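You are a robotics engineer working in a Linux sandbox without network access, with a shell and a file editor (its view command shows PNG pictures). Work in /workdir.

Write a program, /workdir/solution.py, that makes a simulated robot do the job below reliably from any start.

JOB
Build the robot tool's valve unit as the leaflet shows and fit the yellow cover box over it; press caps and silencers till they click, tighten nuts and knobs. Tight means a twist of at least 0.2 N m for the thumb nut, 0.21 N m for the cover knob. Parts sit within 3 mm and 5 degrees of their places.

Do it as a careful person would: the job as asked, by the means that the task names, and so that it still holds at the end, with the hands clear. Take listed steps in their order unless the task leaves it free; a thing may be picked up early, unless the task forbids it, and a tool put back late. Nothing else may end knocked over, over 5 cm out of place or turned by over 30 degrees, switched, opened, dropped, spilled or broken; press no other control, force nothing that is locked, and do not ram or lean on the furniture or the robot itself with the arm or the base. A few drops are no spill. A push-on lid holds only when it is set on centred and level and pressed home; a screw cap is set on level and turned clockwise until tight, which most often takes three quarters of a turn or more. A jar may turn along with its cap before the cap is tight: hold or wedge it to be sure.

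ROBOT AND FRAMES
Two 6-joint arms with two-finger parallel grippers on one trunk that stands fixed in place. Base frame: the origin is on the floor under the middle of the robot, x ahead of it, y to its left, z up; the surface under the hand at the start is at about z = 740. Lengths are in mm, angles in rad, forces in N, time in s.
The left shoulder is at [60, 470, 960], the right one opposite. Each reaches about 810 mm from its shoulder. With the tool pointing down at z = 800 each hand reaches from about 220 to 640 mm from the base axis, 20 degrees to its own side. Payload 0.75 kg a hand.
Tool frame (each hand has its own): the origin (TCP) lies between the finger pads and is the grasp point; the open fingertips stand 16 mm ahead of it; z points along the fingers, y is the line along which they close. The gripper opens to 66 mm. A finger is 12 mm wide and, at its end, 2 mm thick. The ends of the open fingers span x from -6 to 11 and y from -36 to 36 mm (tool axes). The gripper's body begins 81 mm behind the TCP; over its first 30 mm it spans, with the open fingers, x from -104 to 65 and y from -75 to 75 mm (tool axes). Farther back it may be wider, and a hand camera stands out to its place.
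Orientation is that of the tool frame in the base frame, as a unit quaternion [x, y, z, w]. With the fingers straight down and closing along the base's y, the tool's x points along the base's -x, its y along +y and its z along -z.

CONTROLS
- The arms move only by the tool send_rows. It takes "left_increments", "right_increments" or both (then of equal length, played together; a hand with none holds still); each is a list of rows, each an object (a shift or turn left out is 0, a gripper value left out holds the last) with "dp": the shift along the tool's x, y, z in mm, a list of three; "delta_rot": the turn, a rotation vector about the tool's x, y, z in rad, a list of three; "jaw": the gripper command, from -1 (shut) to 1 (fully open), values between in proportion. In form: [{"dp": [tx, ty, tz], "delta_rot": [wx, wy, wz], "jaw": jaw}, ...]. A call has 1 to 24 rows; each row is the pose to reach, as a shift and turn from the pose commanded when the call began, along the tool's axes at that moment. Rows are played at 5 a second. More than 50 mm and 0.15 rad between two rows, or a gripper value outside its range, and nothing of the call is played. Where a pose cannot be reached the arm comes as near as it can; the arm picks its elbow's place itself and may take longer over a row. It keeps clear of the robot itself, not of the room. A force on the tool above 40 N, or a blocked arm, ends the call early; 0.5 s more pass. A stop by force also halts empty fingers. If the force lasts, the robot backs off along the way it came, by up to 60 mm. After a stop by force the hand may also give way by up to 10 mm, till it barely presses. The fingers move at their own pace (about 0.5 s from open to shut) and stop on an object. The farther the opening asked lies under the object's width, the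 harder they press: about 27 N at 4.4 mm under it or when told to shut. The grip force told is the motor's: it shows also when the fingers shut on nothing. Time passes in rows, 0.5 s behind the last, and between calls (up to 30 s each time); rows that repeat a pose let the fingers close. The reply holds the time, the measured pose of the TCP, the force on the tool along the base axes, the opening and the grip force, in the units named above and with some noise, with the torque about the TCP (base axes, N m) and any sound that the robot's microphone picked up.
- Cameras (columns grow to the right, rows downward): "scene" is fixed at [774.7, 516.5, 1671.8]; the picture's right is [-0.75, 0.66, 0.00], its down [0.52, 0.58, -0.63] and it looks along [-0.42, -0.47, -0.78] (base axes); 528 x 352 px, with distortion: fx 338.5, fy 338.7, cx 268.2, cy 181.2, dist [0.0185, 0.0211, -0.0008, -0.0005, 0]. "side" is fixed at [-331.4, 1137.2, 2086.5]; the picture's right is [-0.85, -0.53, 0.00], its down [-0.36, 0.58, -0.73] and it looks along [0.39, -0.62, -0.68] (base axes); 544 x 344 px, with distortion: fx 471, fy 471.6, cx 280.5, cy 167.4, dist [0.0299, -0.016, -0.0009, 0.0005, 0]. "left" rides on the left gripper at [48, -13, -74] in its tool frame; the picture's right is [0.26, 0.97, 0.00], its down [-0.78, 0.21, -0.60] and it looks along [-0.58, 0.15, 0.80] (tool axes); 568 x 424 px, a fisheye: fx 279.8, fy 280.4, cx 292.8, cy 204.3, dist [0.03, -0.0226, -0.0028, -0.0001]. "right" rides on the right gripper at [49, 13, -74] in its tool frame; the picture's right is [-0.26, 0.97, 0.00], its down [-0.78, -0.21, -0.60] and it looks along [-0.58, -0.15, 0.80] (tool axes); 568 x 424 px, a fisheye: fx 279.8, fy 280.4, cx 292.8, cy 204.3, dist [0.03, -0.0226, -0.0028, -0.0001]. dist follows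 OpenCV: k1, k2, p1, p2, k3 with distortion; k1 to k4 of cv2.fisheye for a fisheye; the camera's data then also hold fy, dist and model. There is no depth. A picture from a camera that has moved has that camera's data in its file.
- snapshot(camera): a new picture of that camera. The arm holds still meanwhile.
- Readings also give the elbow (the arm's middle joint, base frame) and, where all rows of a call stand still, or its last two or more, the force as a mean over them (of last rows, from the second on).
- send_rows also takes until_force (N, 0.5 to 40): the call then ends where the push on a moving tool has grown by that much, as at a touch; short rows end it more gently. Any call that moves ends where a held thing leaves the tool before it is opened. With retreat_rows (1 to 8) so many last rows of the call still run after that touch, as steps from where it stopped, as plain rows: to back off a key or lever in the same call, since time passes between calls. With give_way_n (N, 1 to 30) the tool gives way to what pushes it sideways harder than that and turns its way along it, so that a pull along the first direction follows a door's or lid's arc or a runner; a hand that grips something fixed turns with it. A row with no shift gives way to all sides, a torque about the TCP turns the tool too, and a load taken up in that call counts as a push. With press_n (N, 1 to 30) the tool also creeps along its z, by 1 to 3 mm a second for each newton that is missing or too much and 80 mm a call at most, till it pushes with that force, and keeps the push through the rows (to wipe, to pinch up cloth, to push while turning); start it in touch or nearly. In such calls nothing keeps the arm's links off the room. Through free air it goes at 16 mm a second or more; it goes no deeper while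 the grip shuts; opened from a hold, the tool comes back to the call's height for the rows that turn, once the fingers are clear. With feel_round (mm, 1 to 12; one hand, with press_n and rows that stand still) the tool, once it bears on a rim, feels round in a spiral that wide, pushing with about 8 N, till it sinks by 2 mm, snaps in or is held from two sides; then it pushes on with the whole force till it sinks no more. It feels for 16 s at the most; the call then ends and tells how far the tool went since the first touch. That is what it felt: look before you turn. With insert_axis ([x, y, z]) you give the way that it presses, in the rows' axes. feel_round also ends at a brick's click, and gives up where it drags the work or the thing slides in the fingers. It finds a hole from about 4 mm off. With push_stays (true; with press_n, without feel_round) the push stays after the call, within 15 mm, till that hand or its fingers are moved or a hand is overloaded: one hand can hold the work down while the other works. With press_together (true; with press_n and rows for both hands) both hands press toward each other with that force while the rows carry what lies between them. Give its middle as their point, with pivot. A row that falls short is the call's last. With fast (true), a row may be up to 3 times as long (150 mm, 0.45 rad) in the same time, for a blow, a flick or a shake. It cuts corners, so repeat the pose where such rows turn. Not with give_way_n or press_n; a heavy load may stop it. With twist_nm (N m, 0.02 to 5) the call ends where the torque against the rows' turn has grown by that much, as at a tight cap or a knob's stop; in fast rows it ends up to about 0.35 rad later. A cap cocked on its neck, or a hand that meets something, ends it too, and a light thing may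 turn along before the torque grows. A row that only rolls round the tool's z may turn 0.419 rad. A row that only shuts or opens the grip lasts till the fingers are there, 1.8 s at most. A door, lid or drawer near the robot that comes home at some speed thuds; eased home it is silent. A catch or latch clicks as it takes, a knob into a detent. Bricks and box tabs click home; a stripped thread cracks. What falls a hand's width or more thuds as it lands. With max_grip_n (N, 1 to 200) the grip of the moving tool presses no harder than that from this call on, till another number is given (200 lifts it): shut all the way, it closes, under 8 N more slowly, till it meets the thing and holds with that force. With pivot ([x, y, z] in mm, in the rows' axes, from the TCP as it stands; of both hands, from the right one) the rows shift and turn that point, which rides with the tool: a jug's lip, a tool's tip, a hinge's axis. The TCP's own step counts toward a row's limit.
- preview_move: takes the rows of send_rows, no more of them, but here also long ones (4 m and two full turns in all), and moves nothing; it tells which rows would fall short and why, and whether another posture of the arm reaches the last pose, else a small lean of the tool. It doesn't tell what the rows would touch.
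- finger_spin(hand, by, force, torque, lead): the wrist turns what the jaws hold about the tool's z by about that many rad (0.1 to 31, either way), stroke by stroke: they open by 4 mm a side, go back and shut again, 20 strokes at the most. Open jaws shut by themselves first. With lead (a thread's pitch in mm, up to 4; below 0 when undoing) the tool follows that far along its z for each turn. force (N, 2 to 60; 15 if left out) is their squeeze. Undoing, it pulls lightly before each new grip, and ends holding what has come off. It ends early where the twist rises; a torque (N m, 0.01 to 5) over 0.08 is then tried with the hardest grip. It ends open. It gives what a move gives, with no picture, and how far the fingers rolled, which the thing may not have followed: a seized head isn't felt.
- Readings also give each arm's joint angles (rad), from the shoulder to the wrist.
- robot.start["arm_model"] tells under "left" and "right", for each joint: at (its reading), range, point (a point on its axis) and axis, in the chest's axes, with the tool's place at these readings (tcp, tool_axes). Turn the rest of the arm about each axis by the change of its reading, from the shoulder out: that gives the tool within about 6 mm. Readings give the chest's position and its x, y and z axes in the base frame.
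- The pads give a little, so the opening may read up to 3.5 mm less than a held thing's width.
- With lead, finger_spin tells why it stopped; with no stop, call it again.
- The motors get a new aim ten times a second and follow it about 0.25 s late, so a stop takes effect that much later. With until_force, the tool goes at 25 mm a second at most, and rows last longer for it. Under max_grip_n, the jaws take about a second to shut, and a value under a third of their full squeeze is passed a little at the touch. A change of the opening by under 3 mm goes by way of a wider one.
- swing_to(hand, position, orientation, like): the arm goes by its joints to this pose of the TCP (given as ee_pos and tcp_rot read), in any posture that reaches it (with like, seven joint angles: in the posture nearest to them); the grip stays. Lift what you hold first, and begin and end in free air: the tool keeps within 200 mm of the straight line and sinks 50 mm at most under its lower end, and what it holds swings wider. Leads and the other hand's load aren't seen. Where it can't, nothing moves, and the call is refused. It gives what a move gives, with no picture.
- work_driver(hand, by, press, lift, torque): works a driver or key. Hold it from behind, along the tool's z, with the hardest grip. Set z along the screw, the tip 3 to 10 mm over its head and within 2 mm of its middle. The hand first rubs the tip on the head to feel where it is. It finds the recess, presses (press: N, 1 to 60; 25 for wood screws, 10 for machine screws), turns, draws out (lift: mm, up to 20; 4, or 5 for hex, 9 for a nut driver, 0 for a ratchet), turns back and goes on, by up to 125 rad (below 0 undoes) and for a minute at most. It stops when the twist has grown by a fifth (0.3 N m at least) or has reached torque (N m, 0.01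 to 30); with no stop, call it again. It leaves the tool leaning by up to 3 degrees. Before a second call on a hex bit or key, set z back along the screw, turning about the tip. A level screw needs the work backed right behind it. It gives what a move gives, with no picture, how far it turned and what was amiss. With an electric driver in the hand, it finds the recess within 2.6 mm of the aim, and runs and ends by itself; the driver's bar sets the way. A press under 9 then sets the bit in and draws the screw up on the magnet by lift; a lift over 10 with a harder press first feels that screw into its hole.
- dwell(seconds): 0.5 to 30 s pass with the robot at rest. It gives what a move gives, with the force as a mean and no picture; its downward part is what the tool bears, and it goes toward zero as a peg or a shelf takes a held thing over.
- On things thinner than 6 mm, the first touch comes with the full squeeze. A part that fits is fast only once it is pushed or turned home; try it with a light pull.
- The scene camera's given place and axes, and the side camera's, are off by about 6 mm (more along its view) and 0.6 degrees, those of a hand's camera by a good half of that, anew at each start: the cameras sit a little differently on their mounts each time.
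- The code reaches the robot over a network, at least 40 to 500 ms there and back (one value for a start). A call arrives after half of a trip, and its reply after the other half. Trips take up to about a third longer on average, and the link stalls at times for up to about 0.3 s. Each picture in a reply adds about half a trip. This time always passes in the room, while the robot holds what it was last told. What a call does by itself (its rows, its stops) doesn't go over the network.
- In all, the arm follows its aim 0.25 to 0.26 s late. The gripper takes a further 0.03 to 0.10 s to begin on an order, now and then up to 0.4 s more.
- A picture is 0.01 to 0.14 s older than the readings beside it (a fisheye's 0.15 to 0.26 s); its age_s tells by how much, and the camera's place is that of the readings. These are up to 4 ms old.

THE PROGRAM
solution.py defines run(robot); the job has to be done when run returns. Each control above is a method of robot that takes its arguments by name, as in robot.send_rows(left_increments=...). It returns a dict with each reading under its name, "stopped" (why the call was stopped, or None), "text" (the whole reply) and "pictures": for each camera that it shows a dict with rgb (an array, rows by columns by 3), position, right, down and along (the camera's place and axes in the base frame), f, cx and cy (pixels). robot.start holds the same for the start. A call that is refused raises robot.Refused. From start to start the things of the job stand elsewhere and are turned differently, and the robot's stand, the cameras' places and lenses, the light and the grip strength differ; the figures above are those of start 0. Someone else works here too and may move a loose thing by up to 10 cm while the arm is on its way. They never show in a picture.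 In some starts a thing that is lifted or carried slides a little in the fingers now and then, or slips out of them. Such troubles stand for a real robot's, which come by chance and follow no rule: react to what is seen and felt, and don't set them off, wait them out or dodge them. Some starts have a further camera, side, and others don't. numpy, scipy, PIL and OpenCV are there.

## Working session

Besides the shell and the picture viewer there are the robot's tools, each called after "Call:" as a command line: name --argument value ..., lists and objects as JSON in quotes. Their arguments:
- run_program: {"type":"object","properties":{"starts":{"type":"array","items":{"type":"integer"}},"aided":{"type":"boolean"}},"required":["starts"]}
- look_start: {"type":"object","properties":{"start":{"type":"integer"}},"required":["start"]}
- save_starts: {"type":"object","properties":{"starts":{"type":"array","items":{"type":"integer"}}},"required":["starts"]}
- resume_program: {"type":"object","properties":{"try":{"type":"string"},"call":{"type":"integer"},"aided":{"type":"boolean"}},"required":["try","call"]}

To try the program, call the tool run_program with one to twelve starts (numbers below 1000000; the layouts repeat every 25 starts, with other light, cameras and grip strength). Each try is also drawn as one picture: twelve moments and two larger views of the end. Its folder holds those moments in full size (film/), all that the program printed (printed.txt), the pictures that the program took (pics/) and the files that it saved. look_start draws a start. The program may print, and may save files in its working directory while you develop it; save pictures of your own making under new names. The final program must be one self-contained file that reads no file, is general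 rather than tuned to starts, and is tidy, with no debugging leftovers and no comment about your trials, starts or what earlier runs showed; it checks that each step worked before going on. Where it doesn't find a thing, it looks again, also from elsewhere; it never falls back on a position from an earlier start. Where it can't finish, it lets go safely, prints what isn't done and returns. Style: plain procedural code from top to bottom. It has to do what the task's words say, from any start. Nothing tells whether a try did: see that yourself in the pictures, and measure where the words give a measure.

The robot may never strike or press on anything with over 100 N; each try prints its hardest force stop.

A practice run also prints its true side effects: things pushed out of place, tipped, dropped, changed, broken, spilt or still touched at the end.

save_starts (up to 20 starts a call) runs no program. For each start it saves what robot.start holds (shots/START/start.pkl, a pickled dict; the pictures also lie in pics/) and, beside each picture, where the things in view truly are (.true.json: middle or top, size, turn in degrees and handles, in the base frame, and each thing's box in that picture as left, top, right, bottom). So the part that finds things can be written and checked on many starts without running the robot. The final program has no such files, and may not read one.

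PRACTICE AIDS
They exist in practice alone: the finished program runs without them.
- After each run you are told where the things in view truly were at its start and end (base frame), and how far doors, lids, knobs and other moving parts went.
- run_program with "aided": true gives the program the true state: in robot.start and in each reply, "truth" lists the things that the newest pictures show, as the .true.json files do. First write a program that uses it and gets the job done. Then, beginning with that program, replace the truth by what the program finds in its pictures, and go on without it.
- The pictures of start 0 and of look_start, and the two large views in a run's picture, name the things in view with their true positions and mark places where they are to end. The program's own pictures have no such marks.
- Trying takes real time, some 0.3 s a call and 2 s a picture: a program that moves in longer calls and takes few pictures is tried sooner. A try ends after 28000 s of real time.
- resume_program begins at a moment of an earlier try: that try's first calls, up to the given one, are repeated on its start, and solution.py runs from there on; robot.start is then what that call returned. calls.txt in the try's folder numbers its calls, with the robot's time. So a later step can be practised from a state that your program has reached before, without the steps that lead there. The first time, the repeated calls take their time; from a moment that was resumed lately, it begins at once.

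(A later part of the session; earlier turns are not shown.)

```bash
cd /workdir; wc -l src/*; ls dev | head -150; cat dev/build.py
```

```text
    99 src/a_head.py
    75 src/b_solids.py
   181 src/b_things.py
    30 src/c_colours.py
   234 src/d_vision.py
   261 src/e_arm.py
   260 src/f_plan.py
   106 src/g_survey.py
   276 src/h_find.py
   383 src/i_handle.py
    39 src/j_run.py
    60 src/z_dev.py
  2004 total
__pycache__
build.py
build_with.sh
cam.py
cmp.py
data.py
dr.py
drop_test.py
dry.py
ed.py
fake.py
jl.py
jq.py
lib.py
map.py
ov.sh
plot.py
rf.py
sheet.py
sol_exp1.py
t1.py
t10.py
t11.py
t12.py
t13.py
t14.py
t15.py
t16.py
t17.py
t18.py
t19.py
t2.py
t20.py
t21.py
t22.py
t23.py
t24.py
t25.py
t26.py
t27.py
t28.py
t29.py
t3.py
t30.py
t31.py
t32.py
t33.py
t34.py
t35.py
t36.py
t37.py
t38.py
t39.py
t4.py
t40.py
t41.py
t42.py
t43.py
t44.py
t45.py
t46.py
t47.py
t48.py
t49.py
t5.py
t50.py
t51.py
t52.py
t53.py
t54.py
t55.py
t56.py
t57.py
t58.py
t59.py
t6.py
t60.py
t61.py
t7.py
t70.py
t71.py
t72.py
t73.py
t74.py
t75.py
t8.py
t80.py
t81.py
t82.py
t83.py
t9.py
tq.py
tq2.py
tr.sh
vis.py
vis_head.py
x_lift.py
import sys,glob,re
final='final' in sys.argv
out=''
for f in sorted(glob.glob('/workdir/src/[a-z]_*.py')):
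    if final and 'z_dev' in f: continue
    s=open(f).read()
    if final: s=''.join(l for l in s.splitlines(True) if not l.rstrip().endswith('# DEV'))
    out+=('\n\n' if out else '')+s.strip('\n')+'\n'
if final: out=re.sub(r',\n\s+\)',')',out)
open('/workdir/solution.py','w').write(out); compile(out,'solution.py','exec'); print(len(out.splitlines()),'lines')
```

```bash
cd /workdir; cat src/a_head.py src/b_solids.py src/b_things.py
```

```text
"""Builds the valve unit as the leaflet shows it and fits the cover over it.

Every part is modelled as a few convex solids. The hand cameras find parts, the
fixture and the part in the hand by fitting these models to the pictures, so each
move is made relative to what is seen. Lengths are in mm, angles in rad.
"""
import functools
import itertools

import cv2
import numpy as np
from scipy.spatial import ConvexHull
from scipy.spatial.transform import Rotation

cv2.setNumThreads(1)

TABLE_Z = 740.0
TABLE_SPAN = np.array([(-225.0, -635), (490, 635)])  # from the fixture
DEG = np.pi / 180
X, Y, Z = np.eye(3)


# ------------------------------------------------------------------ poses (4 x 4 matrices)

def pose(place=(0, 0, 0), turn=(0, 0, 0)):
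    """A pose from a position and a rotation vector or matrix."""
    turn = np.asarray(turn, float)
    frame = np.eye(4)
    frame[:3, :3] = turn if turn.ndim == 2 else cv2.Rodrigues(turn)[0]
    frame[:3, 3] = place
    return frame


def spin(axis, angle):
    return pose(turn=axis * angle)


def turns_round(count):
    return np.array([spin(Z, k * 2 * np.pi / count) for k in range(count)])


def inverse(frame):
    return pose(-frame[:3, 3] @ frame[:3, :3], frame[:3, :3].T)


def carry(frame, points):
    return np.asarray(points, float) @ frame[:3, :3].T + frame[:3, 3]


def turn_of(frame):
    return Rotation.from_matrix(frame[:3, :3]).as_rotvec()


def shifted(frame, shift):
    return pose(frame[:3, 3] + shift, frame[:3, :3])


def turned(frame, turn, pivot):
    """The pose after a turn (rotation vector) about a point."""
    return pose(pivot, turn) @ pose(-np.asarray(pivot, float)) @ frame


def gaps(frames):
    """Shifts and small turns by which poses differ from no move."""
    skew = frames[..., :3, :3] - np.swapaxes(frames[..., :3, :3], -1, -2)
    return np.concatenate([frames[..., :3, 3], skew[..., [2, 0, 1], [1, 2, 0]] / 2], -1)


def length(vector):
    return float(np.linalg.norm(vector))


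def unit(vectors):
    return vectors / (np.linalg.norm(vectors, axis=-1, keepdims=True) + 1e-12)


def wrap(angle):
    return (angle + np.pi) % (2 * np.pi) - np.pi


def angle_between(one, other):
    return float(np.arccos(np.clip(unit(one) @ unit(other), -1, 1)))


def about(axis, angles):
    """Rotation matrices about the x (0), y (1) or z (2) axis."""
    one, two = (axis + 1) % 3, (axis + 2) % 3
    turns = np.zeros(np.shape(angles) + (3, 3))
    turns[..., axis, axis] = 1
    turns[..., one, one] = turns[..., two, two] = np.cos(angles)
    turns[..., two, one] = np.sin(angles)
    turns[..., one, two] = -turns[..., two, one]
    return turns


def tool_pose(place, yaw=0.0, tilt=0.0):
    """Fingers down, turned about the vertical, then tilted towards the way the camera faces."""
    return pose(place, about(2, yaw) @ about(1, -tilt) @ np.diag([-1.0, 1, -1]))


# ------------------------------------------------------------------ models of the things

TABLE, BLACK, METAL, MIRROR, WHITE, RED, ORANGE, BRASS, GREEN, YELLOW, NAVY, BLUE, HOLE, BORE, OTHER = range(15)


def solid(corners, paint, edged=True, creased=True, mark=False):
    """A convex solid with points along its edges. A mark is only painted on, as a hole is."""
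    corners = np.asarray(corners, float)
    hull = ConvexHull(corners)
    _, first, face = np.unique(np.round(hull.equations, 3) + 0.0, axis=0, return_index=True, return_inverse=True)
    planes, face = hull.equations[first], face.ravel()
    samples = []
    for one, others in enumerate(hull.neighbors):
        for opposite, other in enumerate(others):
            if face[one] < face[other]:
                a, b = np.delete(hull.simplices[one], opposite)
                count = max(1, round(length(corners[a] - corners[b]) / 2.5))
                samples += [(a, b, face[one], face[other], (k + 0.5) / count) for k in range(count)]
    samples = np.array(samples)
    ends, faces, share = samples[:, :2].astype(int), samples[:, 2:4].astype(int), samples[:, 4:]
    way = corners[ends[:, 1]] - corners[ends[:, 0]]
    middle = (corners.min(0) + corners.max(0)) / 2
    return dict(corners=corners, planes=planes, paint=paint, edged=edged, mark=mark, middle=middle,
                radius=np.linalg.norm(corners - middle, axis=1).max(), faces=faces,
                ends=ends, share=share,  # DEV
                points=corners[ends[:, 0]] + share * way, ways=unit(way),
                sharp=creased & ((planes[faces[:, 0], :3] * planes[faces[:, 1], :3]).sum(1) < 0.55))


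def box(xs, ys, zs, paint, **more):
    return solid(list(itertools.product(xs, ys, zs)), paint, **more)


def rounded(xs, ys, zs, radius, paint):
    """A box with rounded upright and upper edges."""
    ways = unit(np.array([way for way in itertools.product((0, 1), repeat=3) if any(way)]))
    corners = [np.array([x, y, zs[1]]) + np.sign([x, y, 1]) * radius * (ways - 1) for x in xs for y in ys]
    corners = np.concatenate(corners)
    return solid(np.concatenate([corners, corners * (1, 1, 0) + (0, 0, zs[0])]), paint)


def lathe(profile, paint, at=(0, 0, 0), turn=(0, 0, 0), sides=20, **more):
    """A round solid from (radius, height) pairs."""
    angles = np.arange(sides) * 2 * np.pi / sides
    grow = 2 / (1 + np.cos(np.pi / sides))
    rings = [(grow * r * np.cos(a), grow * r * np.sin(a), z) for r, z in profile for a in angles]
    return solid(carry(pose(at, turn), rings), paint, **more)


def hole(radius, at, paint=HOLE, turn=(0, 0, 0)):
    return lathe([(radius, -0.02), (radius, 0.02)], paint, at, turn, sides=12, mark=True)


def skin(model, spacing):
    """Points spread over the faces of a model, with their normals, paints and areas."""
    rows = []
    for piece in model:
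        hull = ConvexHull(piece["corners"])
        a, b, c = np.moveaxis(piece["corners"][hull.simplices], 1, 0)
        areas = np.cumsum(np.linalg.norm(np.cross(b - a, c - a), axis=1) / 2)
        count = max(6, int(areas[-1] / spacing ** 2))
        steps = (np.arange(count) + 0.5) / count * areas[-1]
        face = np.searchsorted(areas, steps)
        out = np.sqrt((areas[face] - steps) / np.diff(areas, prepend=0)[face])[:, None]
        across = (np.arange(count) * 0.618034 % 1)[:, None]
        points = a[face] + out * ((1 - across) * b[face] + across * c[face] - a[face])
        normals = hull.equations[face, :3]
        probes = points + 0.05 * normals
        bare = np.ones(count, bool)
        for other in model:
            bare &= (probes @ other["planes"][:, :3].T + other["planes"][:, 3]).max(1) > 0.4 * (other["mark"] and not piece["mark"])
        rows.append(np.c_[points, normals, np.full((count, 2), (piece["paint"], areas[-1] / count))][bare])
    rows = np.concatenate(rows)
    return dict(points=rows[:, :3], normals=rows[:, 3:6], paints=rows[:, 6].astype(int), areas=rows[:, 7])

def fingers(width):
    """The two fingers in the tool frame, at an opening."""
    model = []
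    for side in (1, -1):
        corners = [(-1.8, 0.3, 16), (8.2, 0.3, 16), (-1.8, 2.1, 16), (8.2, 2.1, 16),
                   (19.9, 4.4, -42), (19.9, 27, -42), (-27.4, 7.3, -57), (-27.4, 24, -57)]
        near, far = side * (width / 2 + 4), side * (width / 2 + 26)
        model += [solid([(x, side * (y + width / 2), z) for x, y, z in corners], BLACK, creased=False),
                  lathe([(12, near), (12, far)], BLACK, (20, 0, -53), -X * np.pi / 2, sides=10, edged=False),
                  box((-29, 26), (near, far), (-85, -55), BLACK, edged=False)]
    return model


def hand_points(opening):
    """Points all over the hand in the tool frame; its body is taken a little larger than it is."""
    tips = fingers(opening)[::3]
    body = [box((-34, 32), (-79, 79), (-104, -77), BLACK), box((-38, 38), (-40, 40), (-235, -104), BLACK),
            box((-108, -38), (-38, 38), (-150, -101), BLACK), box((32, 67), (-28, 28), (-102, -72), BLACK),
            box((-31, 34), (-opening / 2 - 29, opening / 2 + 29), (-77, -42), BLACK)]
    return np.concatenate([piece["points"] for piece in tips] + [skin(tips, 4.5)["points"], skin(body, 8)["points"]]
                          + [piece["points"][::3] for piece in body])


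def fixture_model():
    """The base with the manifold, from the middle of its foot; the hoses are on the -x side."""
    model = [box((-102.1, 101.8), (-134.5, 134.5), (1, 11.3), NAVY),
             box((-53.8, 83.5), (-109.3, 109.3), (11.3, 28.4), METAL),
             box((-35.4, 66.1), (-86.7, 86.7), (28.4, DECK), BLUE)]
    for side in (1, -1):
        model += [hole(3.75, (x, side * y, DECK)) for x in (-16.6, 15.4) for y in (16, 48)]
        model += [hole(4.3, (50.3, side * 32, DECK)),
                  lathe([(2.9, DECK), (2.9, 91.4), (1.9, 92.4)], METAL, (-16.6, side * 76, 0), sides=10),
                  lathe([(3.8, 28.4), (3.8, 126.8), (2.8, 127.8)], METAL, (42.4, side * 95, 0), sides=10)]
        model += [lathe([(5.2, 11.3), (5.2, 13.6)], WHITE, (x, side * 126.4, 0), sides=10) for x in (-91.7, 92.9)]
    for y in (-24, 0, 24):
        model += [lathe([(3.7, -89), (3.7, -50)], RED, (0, y, 38.6), Y * np.pi / 2, sides=8),
                  lathe([(5, -50), (5, -35.4)], BRASS, (0, y, 38.6), Y * np.pi / 2, sides=6, edged=False)]
    return model


def block_model(paint):
    body = [box((-26.5, 26.5), (-10.65, 10.65), (8.7, 35.5), paint)]
    return body + [lathe([(2, 0), (3, 1.5), (3, 8.7)], BRASS, (x, 0, 0), sides=10) for x in (-16, 16)]


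def valve_model():
    return (block_model(METAL) + [box((-26.5, -20.9), (y - 0.04, y + 0.04), (12.6, 31.8), BLACK, mark=True) for y in (-10.65, 10.65)]
            + [box((-26.54, -26.46), (-10.65, 10.65), (12.6, 31.8), BLACK, mark=True), hole(4, (-26.8, 0, 22), BLUE, Y * np.pi / 2),
               lathe([(4.3, 35.5), (4.3, 66.7), (2.9, 68.1)], METAL, (STEM, 0, 0), sides=16)])


def knob_model():
    flanks = ((-17, 14), (-6, 15.2), (6, 15.2), (17, 14))
    rim = [(r * np.cos((lobe + a) * DEG), r * np.sin((lobe + a) * DEG), z)
           for lobe in range(0, 360, 72) for a, r in flanks for z in (5, 18)]
    return [solid(rim, BLACK), lathe([(7, 0), (7, 5)], BLACK, edged=False), hole(3.6, (0, 0, 18)), hole(3.6, (0, 0, 0))]


def cover_model():
    model = [rounded((-74.6, 74.6), (-114.7, 114.7), (0, 108.4), 4, YELLOW),
             box((-74.65, -74.55), (-41.5, 41.5), (0, 39.5), OTHER, mark=True),
             box((-60.6, -43.3), (-39.7, 39.7), (108.38, 108.42), BLACK, mark=True),
             lathe([(5.45, -42), (5.45, 42)], BLACK, (0, 0, 142.5), X * np.pi / 2, sides=10)]
    for side in (1, -1):
        model += [hole(5.2, (29.9, side * 95, 108.4)), lathe([(5.45, 108.4), (5.45, 134.5)], BLACK, (0, side * 50, 0), sides=10)]
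    return model


DECK, STEM = 48.0, 13.2
FIXTURE = fixture_model()
RACK = ([box((-40.4, 40.4), (-131, 131), (0, 11.8), WHITE)] + [hole(4, (0, y, 11.8)) for y in (-70, -110)]
        + [hole(3.4, (x, y, 11.8)) for x in (-16, 16) for y in (-29.8, 14.3, 58.4, 102.5)])
BAR_REST = [box((-19, 19), (y - 6, y + 6), (-12, 0.5), METAL) for y in (-51, 51)] + [box((-9, 9), (-45, 45), (-12, -9), WHITE)]
LEAFLET = [solid([(x, y, z) for y in (-210, 210) for x, z in ((0, 0), (138, 283), (240, 0))], WHITE)]
UNEXPLORED = [box((-260, 520), (-700, 700), (0, 152), OTHER),
              solid([(x, y, z) for y in (-350, 310) for x, z in ((215, 0), (353, 290), (540, 290), (540, 0))], OTHER)]
UPPER_LIMB, LOWER_LIMB = [box((-55, 115), (-55, 55), (0, 350), OTHER)], [box((-55, 55), (-55, 55), (-40, 345), OTHER)]
WHOLE_HAND = [box((-50, 75), (-85, 85), (-240, 20), OTHER), box((-115, -50), (-45, 45), (-160, -90), OTHER)]
ROBOT_BASE = ([box((-200, 180), (-690, 690), (770, 830), BLACK)]
              + [lathe([(95, 830), (60, 1000)], BLACK, (60, y, 0), sides=8) for y in (-470, 470)])

PAD, SCREW_PAD, HANDLE_PAD = np.array([(3.0, 0, 11), (0, 0, 11), (2, 0, 3)])
TILTS = (0, 8, 16, 24, 30, 35, 40, 45, 50, 55, 60, 65, 75, 90, 105, 120, 130, 135, 140, 160, 180)


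def grips(points, width, yaws=(0,), cost=0.0, most=65, pad=PAD, roll=(0, 0, 0), fits=True):
    """Ways to hold a part: the pads' middle on one of the points, the best first, at all tilts about the closing line.

    roll turns them all (a rotation vector in degrees). A grip that fits will do for the seat; the others only move the part about.
    """
    tilts = sorted({sign * tilt for tilt in TILTS for sign in (1, -1) if tilt <= most})
    return [dict(tool=pose(point, np.radians(roll)) @ tool_pose((0, 0, 0), yaw * DEG, tilt * DEG) @ pose(-pad),
                 width=width, cost=cost + 0.5 * rank, fits=fits)
            for rank, point in enumerate(points) for yaw in yaws for tilt in tilts]


def overturned_grips(height, width, yaws=(0,)):
    """Grips from the side and from below, which turn a part back that lies upside down."""
    return [grip for grip in grips([(0, 0, height)], width, yaws, 0.5, 180, fits=False) if grip["tool"][2, 2] > -0.3]


def askew_grips(height, width):
    """Grips with the closing line aslant, for a round part that no level grip gets at."""
    return [grip for roll in (-22, -12, 12, 22) for grip in grips([(0, 0, height)], width, cost=1, most=50, roll=roll * X, fits=False)]


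def handle_grips():
    """Grips on the cover's handle, from all sides from which the open hand clears the box."""
    planes = cover_model()[0]["planes"]
    every = [grip for roll in range(-42, 43, 14) for grip in grips([(0, 0, 142.5)], 11, (90, 270), pad=HANDLE_PAD, roll=roll * Y)]
    return [grip for grip in every if (carry(grip["tool"], hand_points(27)) @ planes[:, :3].T + planes[:, 3]).max(1).min() > 4]


def kind(name, model, alike, holds, seats, entry, fixing="set", falls=(), tumbles=(), raised=0, weight=0, thread=None):
    """A kind of part.

    alike: how often it looks the same in a full turn. entry: how far above its seat it first touches.
    falls: the turns, in degrees, by which it may lie fallen over; tumbles: further ones after a drop.
    raised: the height of its own stand. weight: in N, where it is enough to bend the arm.
    thread: how deep it screws down, and its pitch.
    """
    corners = np.concatenate([piece["corners"] for piece in model])
    lying = [shifted(fallen, Z * (0.3 - carry(fallen, corners)[:, 2].min())) for fallen in (pose(turn=turn * DEG) for turn in (*falls, *tumbles))]
    return dict(name=name, model=model, turns=turns_round(alike),
                round=alike > 2, grips=holds, seats=[pose(seat) for seat in seats], entry=entry, fixing=fixing,
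                approach=1.1 * entry + 22, weight=weight, thread=thread,
                rests=[pose(Z * raised)] * (raised > 0) + [np.eye(4)] + lying[:len(falls)], lying=lying,
                corners=corners, middle=(corners.min(0) + corners.max(0)) / 2,
                skin=skin(model, np.ptp(corners, axis=0).max() ** 0.7 / 3.6))


VALVE_TOP = DECK + 28
STEMS = [(STEM - 0.6, y) for y in (48, 16, -48)]
SILENCER = kind(
    "silencer",
    [lathe([(2.2, 0), (3.4, 2), (3.4, 10.5)], BRASS, sides=12), lathe([(8.85, 10.5), (8.85, 15.2)], BRASS),
     lathe([(7.7, 15.2), (6.9, 36), (5.9, 37)], ORANGE)],
    24, grips([(0, 0, 24), (0, 0, 29)], 15, most=120) + overturned_grips(21, 15)
    + grips([(0, 0, 18.5)], 37, (0, 180), 3, 0, roll=90 * X, fits=False),
    [(50.3, y, DECK - 10) for y in (32, -32)], 10, "click", [95 * Y], [180 * Y])
VALVE = kind(
    "valve", valve_model(),
    1, grips([(0, 0, 30), (-12, 0, 30), (12, 0, 30)], 22, (0, 180)) + grips([(0, 0, 27), (0, 0, 31)], 54, (90, 270), 0.2, 120)
    + grips([(STEM, 0, 54)], 8.6, range(0, 360, 30), 2, fits=False)
    + [grip for roll in (90, -90) for grip in grips([(-3, 0, 22)], 27, (0, 180), 1.5, roll=roll * X, fits=False)],
    [(-0.6, y, DECK - 8) for y in (48, 16, -48)], 8, falls=[90 * X, -90 * X, 70 * X, -70 * X], tumbles=[90 * Y, -90 * Y])
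BLOCK = kind(
    "blanking block", block_model(GREEN),
    2, grips([(0, 0, 30), (-12, 0, 30), (12, 0, 30)], 22) + grips([(0, 0, 27), (0, 0, 31)], 54, (90,), 0.2, 120)
    + overturned_grips(20, 54, (90,)),
    [(-0.6, -16, DECK - 8)], 8, falls=[90 * X], tumbles=[90 * Y, 180 * Y])
BAR = kind(
    "clamp bar", [box((-8.85, 8.85), (-85.6, 85.6), (0.8, 8), BLACK)] + [hole(3.55, (0, y, 8)) for y in (-76, 76)],
    2, grips([(0, y, 7) for y in (0, -16, 16)], 18, (90,), most=45), [(-16.6, 0, VALVE_TOP)], 92.4 - VALVE_TOP, raised=12)
NUT = kind(
    "thumb nut",
    [lathe([(12.3, 5), (12.1, 15)], BRASS, sides=24), lathe([(6, 0), (6, 5)], BRASS, edged=False),
     hole(3.2, (0, 0, 15)), hole(3.2, (0, 0, 0))],
    24, grips([(0, 0, 9), (0, 0, 11)], 26, pad=SCREW_PAD) + askew_grips(11, 26) + overturned_grips(6.5, 26),
    [(-16.6, y, VALVE_TOP + 8) for y in (76, -76)], 92.4 - VALVE_TOP - 8, "screw", tumbles=[90 * Y, 180 * Y], thread=(6.1, 1.0))
COIL = kind(
    "coil",
    [lathe([(12.8, 0), (12.8, 24)], BLACK, sides=24), lathe([(12.9, 7.4), (12.9, 16)], MIRROR, sides=24),
     hole(4.65, (0, 0, 24)), hole(4.65, (0, 0, 0))],
    24, grips([(0, 0, 15), (0, 0, 19)], 26, most=120) + grips([(0, 0, 12)], 24, (0, 180), 2, 0, roll=90 * X, fits=False),
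    [(x, y, VALVE_TOP) for x, y in STEMS], 32, falls=[90 * Y])
CAP = kind(
    "cap", [lathe([(8.7, 0), (8.7, 10.5), (6.9, 12)], RED), hole(4.6, (0, 0, 0), BORE)],
    24, grips([(0, 0, 8), (0, 0, 10)], 18) + overturned_grips(3.5, 18),
    [(x, y, VALVE_TOP + 24) for x, y in STEMS], 8, "click", tumbles=[90 * Y, 180 * Y])
COVER = kind(
    "cover", cover_model(), 1, handle_grips(), [(12.5, 0, 12)], 116, weight=5)
KNOB = kind(
    "knob", knob_model(),
    5, grips([(0, 0, 10.5), (0, 0, 13)], 29, pad=SCREW_PAD) + askew_grips(14, 29) + overturned_grips(9, 29),
    [(42.4, y, 120.5) for y in (95, -95)], 7.3, "screw", tumbles=[90 * Y, 180 * Y], thread=(7.6, 1.25))
STEPS = (SILENCER, VALVE, BLOCK, BAR, NUT, COIL, CAP, COVER, KNOB)
NAMES = [each["name"] for each in STEPS]
```

```bash
cd /workdir; cat src/c_colours.py | cut -c1-200; cat src/d_vision.py
```

```text
# The paints' colours relative to the table's: paint, weight, middle and spread of (brightness, redness, blueness).
COLOURS = [
    (TABLE, 0.85, (0.06, 0.02, 0.03), (0.14, 0.14, 0.17)),
    (TABLE, 0.15, (-0.35, 0.10, 0.10), (0.25, 0.20, 0.25)),
    (BLACK, 0.40, (-1.29, 0.42, 0.33), (0.32, 0.38, 0.52)),
    (BLACK, 0.28, (-0.62, 1.03, 0.63), (0.21, 0.17, 0.27)),
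    (BLACK, 0.27, (-0.85, 0.65, 1.01), (0.23, 0.19, 0.26)),
    (BLACK, 0.05, (-0.80, 1.50, -2.0), (0.35, 0.30, 0.70)),
    (METAL, 1.00, (0.31, 1.10, 0.69), (0.26, 0.24, 0.30)),
    (MIRROR, 0.26, (-0.40, -0.38, 2.28), (0.22, 0.65, 0.38)),
    (MIRROR, 0.37, (-0.17, 0.06, 0.11), (0.16, 0.30, 0.27)),
    (MIRROR, 0.37, (-0.14, 0.75, 0.81), (0.28, 0.28, 0.68)),
    (WHITE, 1.00, (0.52, 1.00, 0.60), (0.18, 0.38, 0.38)),
    (RED, 0.43, (-0.12, 3.59, -2.06), (0.22, 0.18, 0.32)),
    (RED, 0.57, (-0.19, 3.54, -0.31), (0.36, 0.26, 0.42)),
    (ORANGE, 1.00, (-0.38, 2.73, -2.37), (0.33, 0.16, 0.19)),
    (BRASS, 0.74, (-0.22, 2.40, -2.87), (0.38, 0.22, 0.15)),
    (BRASS, 0.26, (-0.14, 1.45, -2.40), (0.71, 0.59, 0.36)),
    (BRASS, 0.05, (0.45, 0.80, -1.50), (0.20, 0.30, 0.90)),
    (GREEN, 1.00, (-0.41, -2.86, -2.51), (0.36, 0.20, 0.20)),
    (YELLOW, 1.00, (0.08, 2.04, -3.38), (0.24, 0.18, 0.15)),
    (NAVY, 1.00, (-0.33, -1.36, 3.46), (0.24, 0.62, 0.22)),
    (BLUE, 1.00, (-0.14, -2.49, 3.07), (0.30, 0.18, 0.16)),
    (HOLE, 0.50, (-2.00, 0.27, 0.19), (0.80, 0.40, 0.50)),
    (HOLE, 0.50, (-1.41, -2.03, 3.17), (0.28, 0.30, 0.20)),
    (BORE, 0.25, (-1.15, 3.25, -0.40), (0.30, 0.25, 0.35)),
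]
COLOUR_LOW, COLOUR_STEP, COLOUR_CELLS = np.float32([-2.4, -3.4, -3.8]), np.float32([0.14, 0.15, 0.15]), (24, 51, 52)
COLOUR_GRID = COLOUR_LOW + COLOUR_STEP * np.indices(COLOUR_CELLS).reshape(3, -1).T

# ------------------------------------------------------------------ pictures

def project(view, points):
    """Pixels of points in the base frame."""
    local = (points - view["pose"][:3, 3]) @ view["pose"][:3, :3]
    k = view["dist"]
    off = np.hypot(local[..., 0], local[..., 1]) + 1e-9
    angle = np.arctan2(off, local[..., 2])
    if view["model"] == "fisheye":
        square = np.minimum(angle, 1.3) ** 2
        bent = angle * (1 + square * (k[0] + square * (k[1] + square * (k[2] + square * k[3]))))
    else:
        flat = np.tan(np.minimum(angle, 1.2))
        bent = flat * (1 + flat ** 2 * (k[0] + flat ** 2 * k[1]))
    return local[..., :2] * (bent / off)[..., None] * view["focal"] + view["centre"]


def rays(view, pixels):
    """Unit directions in the base frame through pixels of a hand camera."""
    flat = (pixels - view["centre"]) / view["focal"]
    k = view["dist"]
    bent = np.hypot(flat[..., 0], flat[..., 1]) + 1e-9
    angle = bent
    for _ in range(4):
        square = np.minimum(angle, 1.3) ** 2
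        angle = bent / (1 + square * (k[0] + square * (k[1] + square * (k[2] + square * k[3]))))
    local = np.concatenate([flat * (np.sin(angle) / bent)[..., None], np.cos(angle)[..., None]], -1)
    return local @ view["pose"][:3, :3].T


def on_table(view, ways):
    """Whether rays from the camera end on the table."""
    eye = view["pose"][:3, 3]
    ends = eye + ways * ((TABLE_Z - eye[2]) / np.minimum(ways[..., 2], -1e-3))[..., None]
    return ((ends[..., :2] > view["span"][0]) & (ends[..., :2] < view["span"][1])).all(-1)


def in_picture(view, pixels, margin=3):
    rows, columns = view["rgb"].shape[:2]
    return ((pixels > margin).all(-1) & (pixels < (columns - 1 - margin, rows - 1 - margin)).all(-1)
            & (np.linalg.norm(pixels - view["centre"], axis=-1) < 1.03 * view["focal"][0] - margin))


def colour_table():
    """The chance of each paint in every cell of a grid over brightness, redness and blueness."""
    density = np.full((len(COLOUR_GRID), OTHER + 1), 1e-5, np.float32)
    density[:, OTHER] = 0.004
    for paint, weight, middle, spread in COLOURS:
        density[:, paint] += weight / np.prod(spread) * (1 + (((COLOUR_GRID - middle) / spread) ** 2).sum(1) / 5) ** -4 / 14
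    return density / density.sum(1, keepdims=True)


CHANCE = colour_table()
LIKENESS = np.sqrt(CHANCE / CHANCE.max(1, keepdims=True))
LIKENESS[:, OTHER] = 0.7
LIKENESS[:, HOLE] = np.maximum(LIKENESS[:, HOLE], np.clip(-0.3 - COLOUR_GRID[:, 0], 0, 0.8))
PASSES_FOR = np.eye(OTHER + 1, dtype=np.float32)
PASSES_FOR[[WHITE, METAL, BORE], [METAL, WHITE, RED]] = 1, 1, 0.6
PASSES_FOR[[TABLE, METAL, WHITE, BLACK], MIRROR] = 0.6, 0.6, 0.4, 0.1
ODDS = np.log(CHANCE @ PASSES_FOR + 0.04)
ODDS[:, OTHER] = -0.5


def colour_features(rgb, table_colour):
    """Brightness, redness and blueness, all relative to the table's colour."""
    red, green, blue = np.moveaxis(rgb / np.float32(table_colour), -1, 0)
    mean = (red + green + blue) / 3
    return np.stack([np.log(mean + 0.05)] + [np.arcsinh(20 * (tint - green) / (mean + 0.3)) for tint in (red, blue)], -1)


def lens(picture, frame):
    return dict(pose=frame, model=picture["model"], dist=picture["dist"],
                focal=np.array([picture["f"], picture["fy"]]), centre=np.array([picture["cx"], picture["cy"]]))


def make_view(picture, frame, span, former_table):
    """A picture with its lens, its pose, and the colour cell of every pixel."""
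    smooth = cv2.GaussianBlur(picture["rgb"].astype(np.float32), (0, 0), 0.6)
    view = dict(lens(picture, frame), rgb=np.uint8(smooth + 0.5), span=span)
    pixels = np.mgrid[0:smooth.shape[1]:5, 0:smooth.shape[0]:5].reshape(2, -1).T
    colours = smooth[pixels[:, 1], pixels[:, 0]] + 1
    tint = colours[:, [0, 2]] / colours[:, 1:2]
    usable = on_table(view, rays(view, pixels)) & (colours[:, 1] > 62) & (colours[:, 1] < 245)
    if former_table is None:
        usable &= (abs(tint - (0.95, 0.92)) < 0.25).all(1)
        former_table = np.median(colours[usable], 0)
    usable &= (abs(tint - former_table[[0, 2]] / former_table[1]) < 0.035).all(1)
    view["table"] = np.median(colours[usable], 0) if usable.sum() > 200 else former_table
    cell = np.round((colour_features(smooth, view["table"]) - COLOUR_LOW) / COLOUR_STEP).astype(int)
    view["cell"] = np.ravel_multi_index(np.moveaxis(cell, -1, 0), COLOUR_CELLS, mode="clip").astype(np.uint16)
    return view


def cells_at(view, pixels):
    return view["cell"][tuple(np.clip(pixels[..., 1 - k] + 0.5, 0, view["cell"].shape[k] - 1).astype(int) for k in (0, 1))]


def trace(view, scene, way):
    """What rays from the camera meet of a scene, a list of (model, pose): depth, paint and index in the scene."""
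    eye = view["pose"][:3, 3]
    depth = np.full(len(way), np.inf)
    paint = np.where(on_table(view, way), TABLE, OTHER)
    owner = np.full(len(way), -1)
    for index, (model, frame) in enumerate(scene):
        own_way, own_eye = way @ frame[:3, :3], (eye - frame[:3, 3]) @ frame[:3, :3]
        for piece in model:
            to_middle = piece["middle"] - own_eye
            clear = to_middle @ to_middle - piece["radius"] ** 2
            near = np.nonzero(own_way @ to_middle > (np.sqrt(clear) if clear > 0 else -np.inf))[0]
            if len(near):
                slope = own_way[near] @ piece["planes"][:, :3].T + 1e-12
                reach = -(piece["planes"][:, :3] @ own_eye + piece["planes"][:, 3]) / slope
                entries = np.where(slope < 0, reach, -np.inf)
                enter = entries.max(1)
                hit = (enter < np.where(slope > 0, reach, np.inf).min(1)) & (enter > 0) & (enter < depth[near])
                depth[near[hit]], paint[near[hit]], owner[near[hit]] = enter[hit], piece["paint"], index
                if piece["paint"] == METAL:
                    upright = piece["planes"][entries[hit].argmax(1), :3] @ frame[2, :3] < 0.6
                    paint[near[hit][upright]] = MIRROR
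    return depth, paint, owner


def outline(view, model, frame, around, spacing=3.0):
    """The model's edges that the picture should show, with the paints on their two sides."""
    eye = view["pose"][:3, 3]
    own_eye = (eye - frame[:3, 3]) @ frame[:3, :3]
    points, ways = [np.zeros((0, 3))], [np.zeros((0, 3))]
    tags = [np.zeros((0, 2), int)]  # DEV
    for piece in model:
        if piece["edged"]:
            front = (piece["planes"][:, :3] @ own_eye + piece["planes"][:, 3] > 0)[piece["faces"]]
            shown = (front[:, 0] != front[:, 1]) | (front.all(1) & piece["sharp"])
            points.append(piece["points"][shown])
            ways.append(piece["ways"][shown])
            tags.append(np.c_[np.full(shown.sum(), [id(p) for p in model].index(id(piece))), np.nonzero(shown)[0]])  # DEV
    points, ways = np.concatenate(points), np.concatenate(ways)
    pixels = project(view, carry(frame, points))
    along = project(view, carry(frame, points + 0.2 * ways)) - pixels
    normals = unit(along)[:, ::-1] * (1, -1)
    steep = np.linalg.norm(along, axis=1) * np.linalg.norm(points - own_eye, axis=1) < 0.04 * view["focal"][0]
    keep = np.nonzero(in_picture(view, pixels) & ~steep)[0]
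    keep = keep[np.unique(np.floor(pixels[keep] / spacing) @ (1, 1000), return_index=True)[1]]
    points, pixels, normals = points[keep], pixels[keep], normals[keep]
    sides = np.concatenate([pixels - 1.3 * normals, pixels + 1.3 * normals])
    depth, paint, owner = (each.reshape(2, -1) for each in trace(view, [(model, frame)] + around, rays(view, sides)))
    distance = np.linalg.norm(points - own_eye, axis=1)
    seen = (depth.min(0) > 0.975 * distance - 1) & ((owner == 0) & (depth < 1.025 * distance + 1)).any(0)
    crease = (paint[0] == paint[1]) & (abs(np.minimum(depth[0], 1e4) - np.minimum(depth[1], 1e4)) < 0.05 * distance)
    seen &= ~crease | (paint[0] != BLACK)
    return dict(points=points[seen], normals=normals[seen], paints=paint.T[seen], crease=crease[seen],
                tags=np.concatenate(tags)[keep][seen],  # DEV
                )


def match_edges(view, edges, frame, reach):
    """For each edge point the likeliest step in the picture along its normal, and how clear that is."""
    pixels = project(view, carry(frame, edges["points"]))
    offsets = np.arange(-reach - 2.5, reach + 2.6, 0.5)
    line = pixels[:, None] + offsets[:, None] * edges["normals"][:, None]
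    beside = edges["normals"][:, None, ::-1] * (1, -1)
    rgb = view["rgb"].astype(np.float32)
    profile = sum(cv2.remap(rgb, (line + k * beside).astype(np.float32), None, cv2.INTER_LINEAR) for k in (-1, 0, 1)) / 3
    step = np.linalg.norm(profile[:, 2:] - profile[:, :-2], axis=2)[:, 3:-3]
    cells = cells_at(view, line)
    before = LIKENESS[cells[:, :-8], edges["paints"][:, :1]]
    after = LIKENESS[cells[:, 8:], edges["paints"][:, 1:]]
    contrast = step / (profile[:, 4:-4].mean(2) + 40)
    merit = (contrast / (contrast + 0.08) * (0.15 + before) * (0.15 + after))[:, 1:-1]
    peak = (step[:, 1:-1] >= step[:, :-2]) & (step[:, 1:-1] > step[:, 2:]) & (contrast[:, 1:-1] > 0.02)
    best = np.argmax(merit * peak * np.exp(-0.7 * (offsets[5:-5] / reach) ** 2), 1)
    each = np.arange(len(best))
    low, top, high = (step[each, best + k] for k in range(3))
    offset = offsets[5:-5][best] + 0.25 * np.clip((high - low) / np.maximum(2 * top - low - high, 1e-6), -1, 1)
    return pixels + offset[:, None] * edges["normals"], np.minimum((merit * peak)[each, best] / 0.5, 1)


def leeway(frame, shift, turn):
    """How far a fit may stray: along and about the axes of a frame."""
    return dict(frame=frame, spread=np.concatenate([np.broadcast_to(shift, 3), np.broadcast_to(turn, 3)]))


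def fit(view, model, frame, around, prior, reaches=(7, 3.5, 2), expected=None):
    """Moves a model's pose till its edges lie on those of the picture.

    Returns the pose, the share of the edges that were found, their number, and the pose's uncertainty.
    """
    axes, spread = prior["frame"], prior["spread"]
    base = inverse(axes) @ (frame if expected is None else expected)
    start = inverse(axes) @ frame @ inverse(base)
    state = np.concatenate([start[:3, 3], turn_of(start)])
    nudges = np.diag([0.05] * 3 + [5e-4] * 3)
    result = dict(pose=frame, share=0.0, count=0, edge_count=0, doubt=np.diag(spread ** 2))
    for reach in reaches:
        edges = outline(view, model, frame, around)
        if len(edges["points"]) < 6:
            return dict(result, share=0.0, count=0)
        target, clear = match_edges(view, edges, frame, reach)
        trust = clear * np.where(edges["crease"], 0.4, 1.0)
        for scale in np.geomspace(reach / 2, max(reach / 6, 0.5), 4):
            frames = np.array([axes @ pose(s[:3], s[3:]) @ base for s in np.vstack([state, state + nudges])])
            points = edges["points"] @ frames[:, :3, :3].transpose(0, 2, 1) + frames[:, None, :3, 3]
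            miss = ((project(view, points) - target) * edges["normals"]).sum(-1)
            slope = (miss[1:] - miss[0]) / np.diag(nudges)[:, None]
            weight = trust / (1 + (miss[0] / scale) ** 2) ** 2 / (2.5 * scale) ** 2
            normal = (slope * weight) @ slope.T + np.diag(spread ** -2.0)
            state = state - np.linalg.solve(normal, slope @ (weight * miss[0]) + state / spread ** 2)
        frame = axes @ pose(state[:3], state[3:]) @ base
        found = np.minimum(2 * clear, 1) * (abs(miss[0]) < 1.2)
        worth = np.where(edges["crease"], 0.3, 1.0)
        result = dict(pose=frame, share=float(found @ worth / worth.sum()), count=int(found.sum()), edge_count=len(found),
                      doubt=np.linalg.inv(normal), strayed=length(state / spread))
        result.update(edges=edges, target=target, weight=weight, miss=miss[0], clear=clear)  # DEV
    return result


def best_shift(view, model, frame, around, reach):
    """The shift in the picture, up to reach pixels, at which the model's edges meet the right paints."""
    edges = outline(view, model, frame, around, spacing=4.0)
    use = np.nonzero(edges["paints"][:, 0] != edges["paints"][:, 1])[0]
    use = use[::1 + len(use) // 300]
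    if len(use) < 6:
        return np.zeros(2), 0.0
    pixels, normals = project(view, carry(frame, edges["points"][use])), edges["normals"][use]
    best, score = np.zeros(2), 0.0
    for step, span in ((3, reach), (1, 3)):
        shifts = best + np.mgrid[-span:span + 1:step, -span:span + 1:step].reshape(2, -1).T
        gap = normals * (1 + 0.6 * step)
        scores = (LIKENESS[cells_at(view, pixels - gap + shifts[:, None]), edges["paints"][use, 0]]
                  * LIKENESS[cells_at(view, pixels + gap + shifts[:, None]), edges["paints"][use, 1]]).mean(1)
        scores *= 1 - 0.1 * (shifts ** 2).sum(1) / reach ** 2
        best, score = shifts[np.argmax(scores)], float(scores.max())
    return best, score
```

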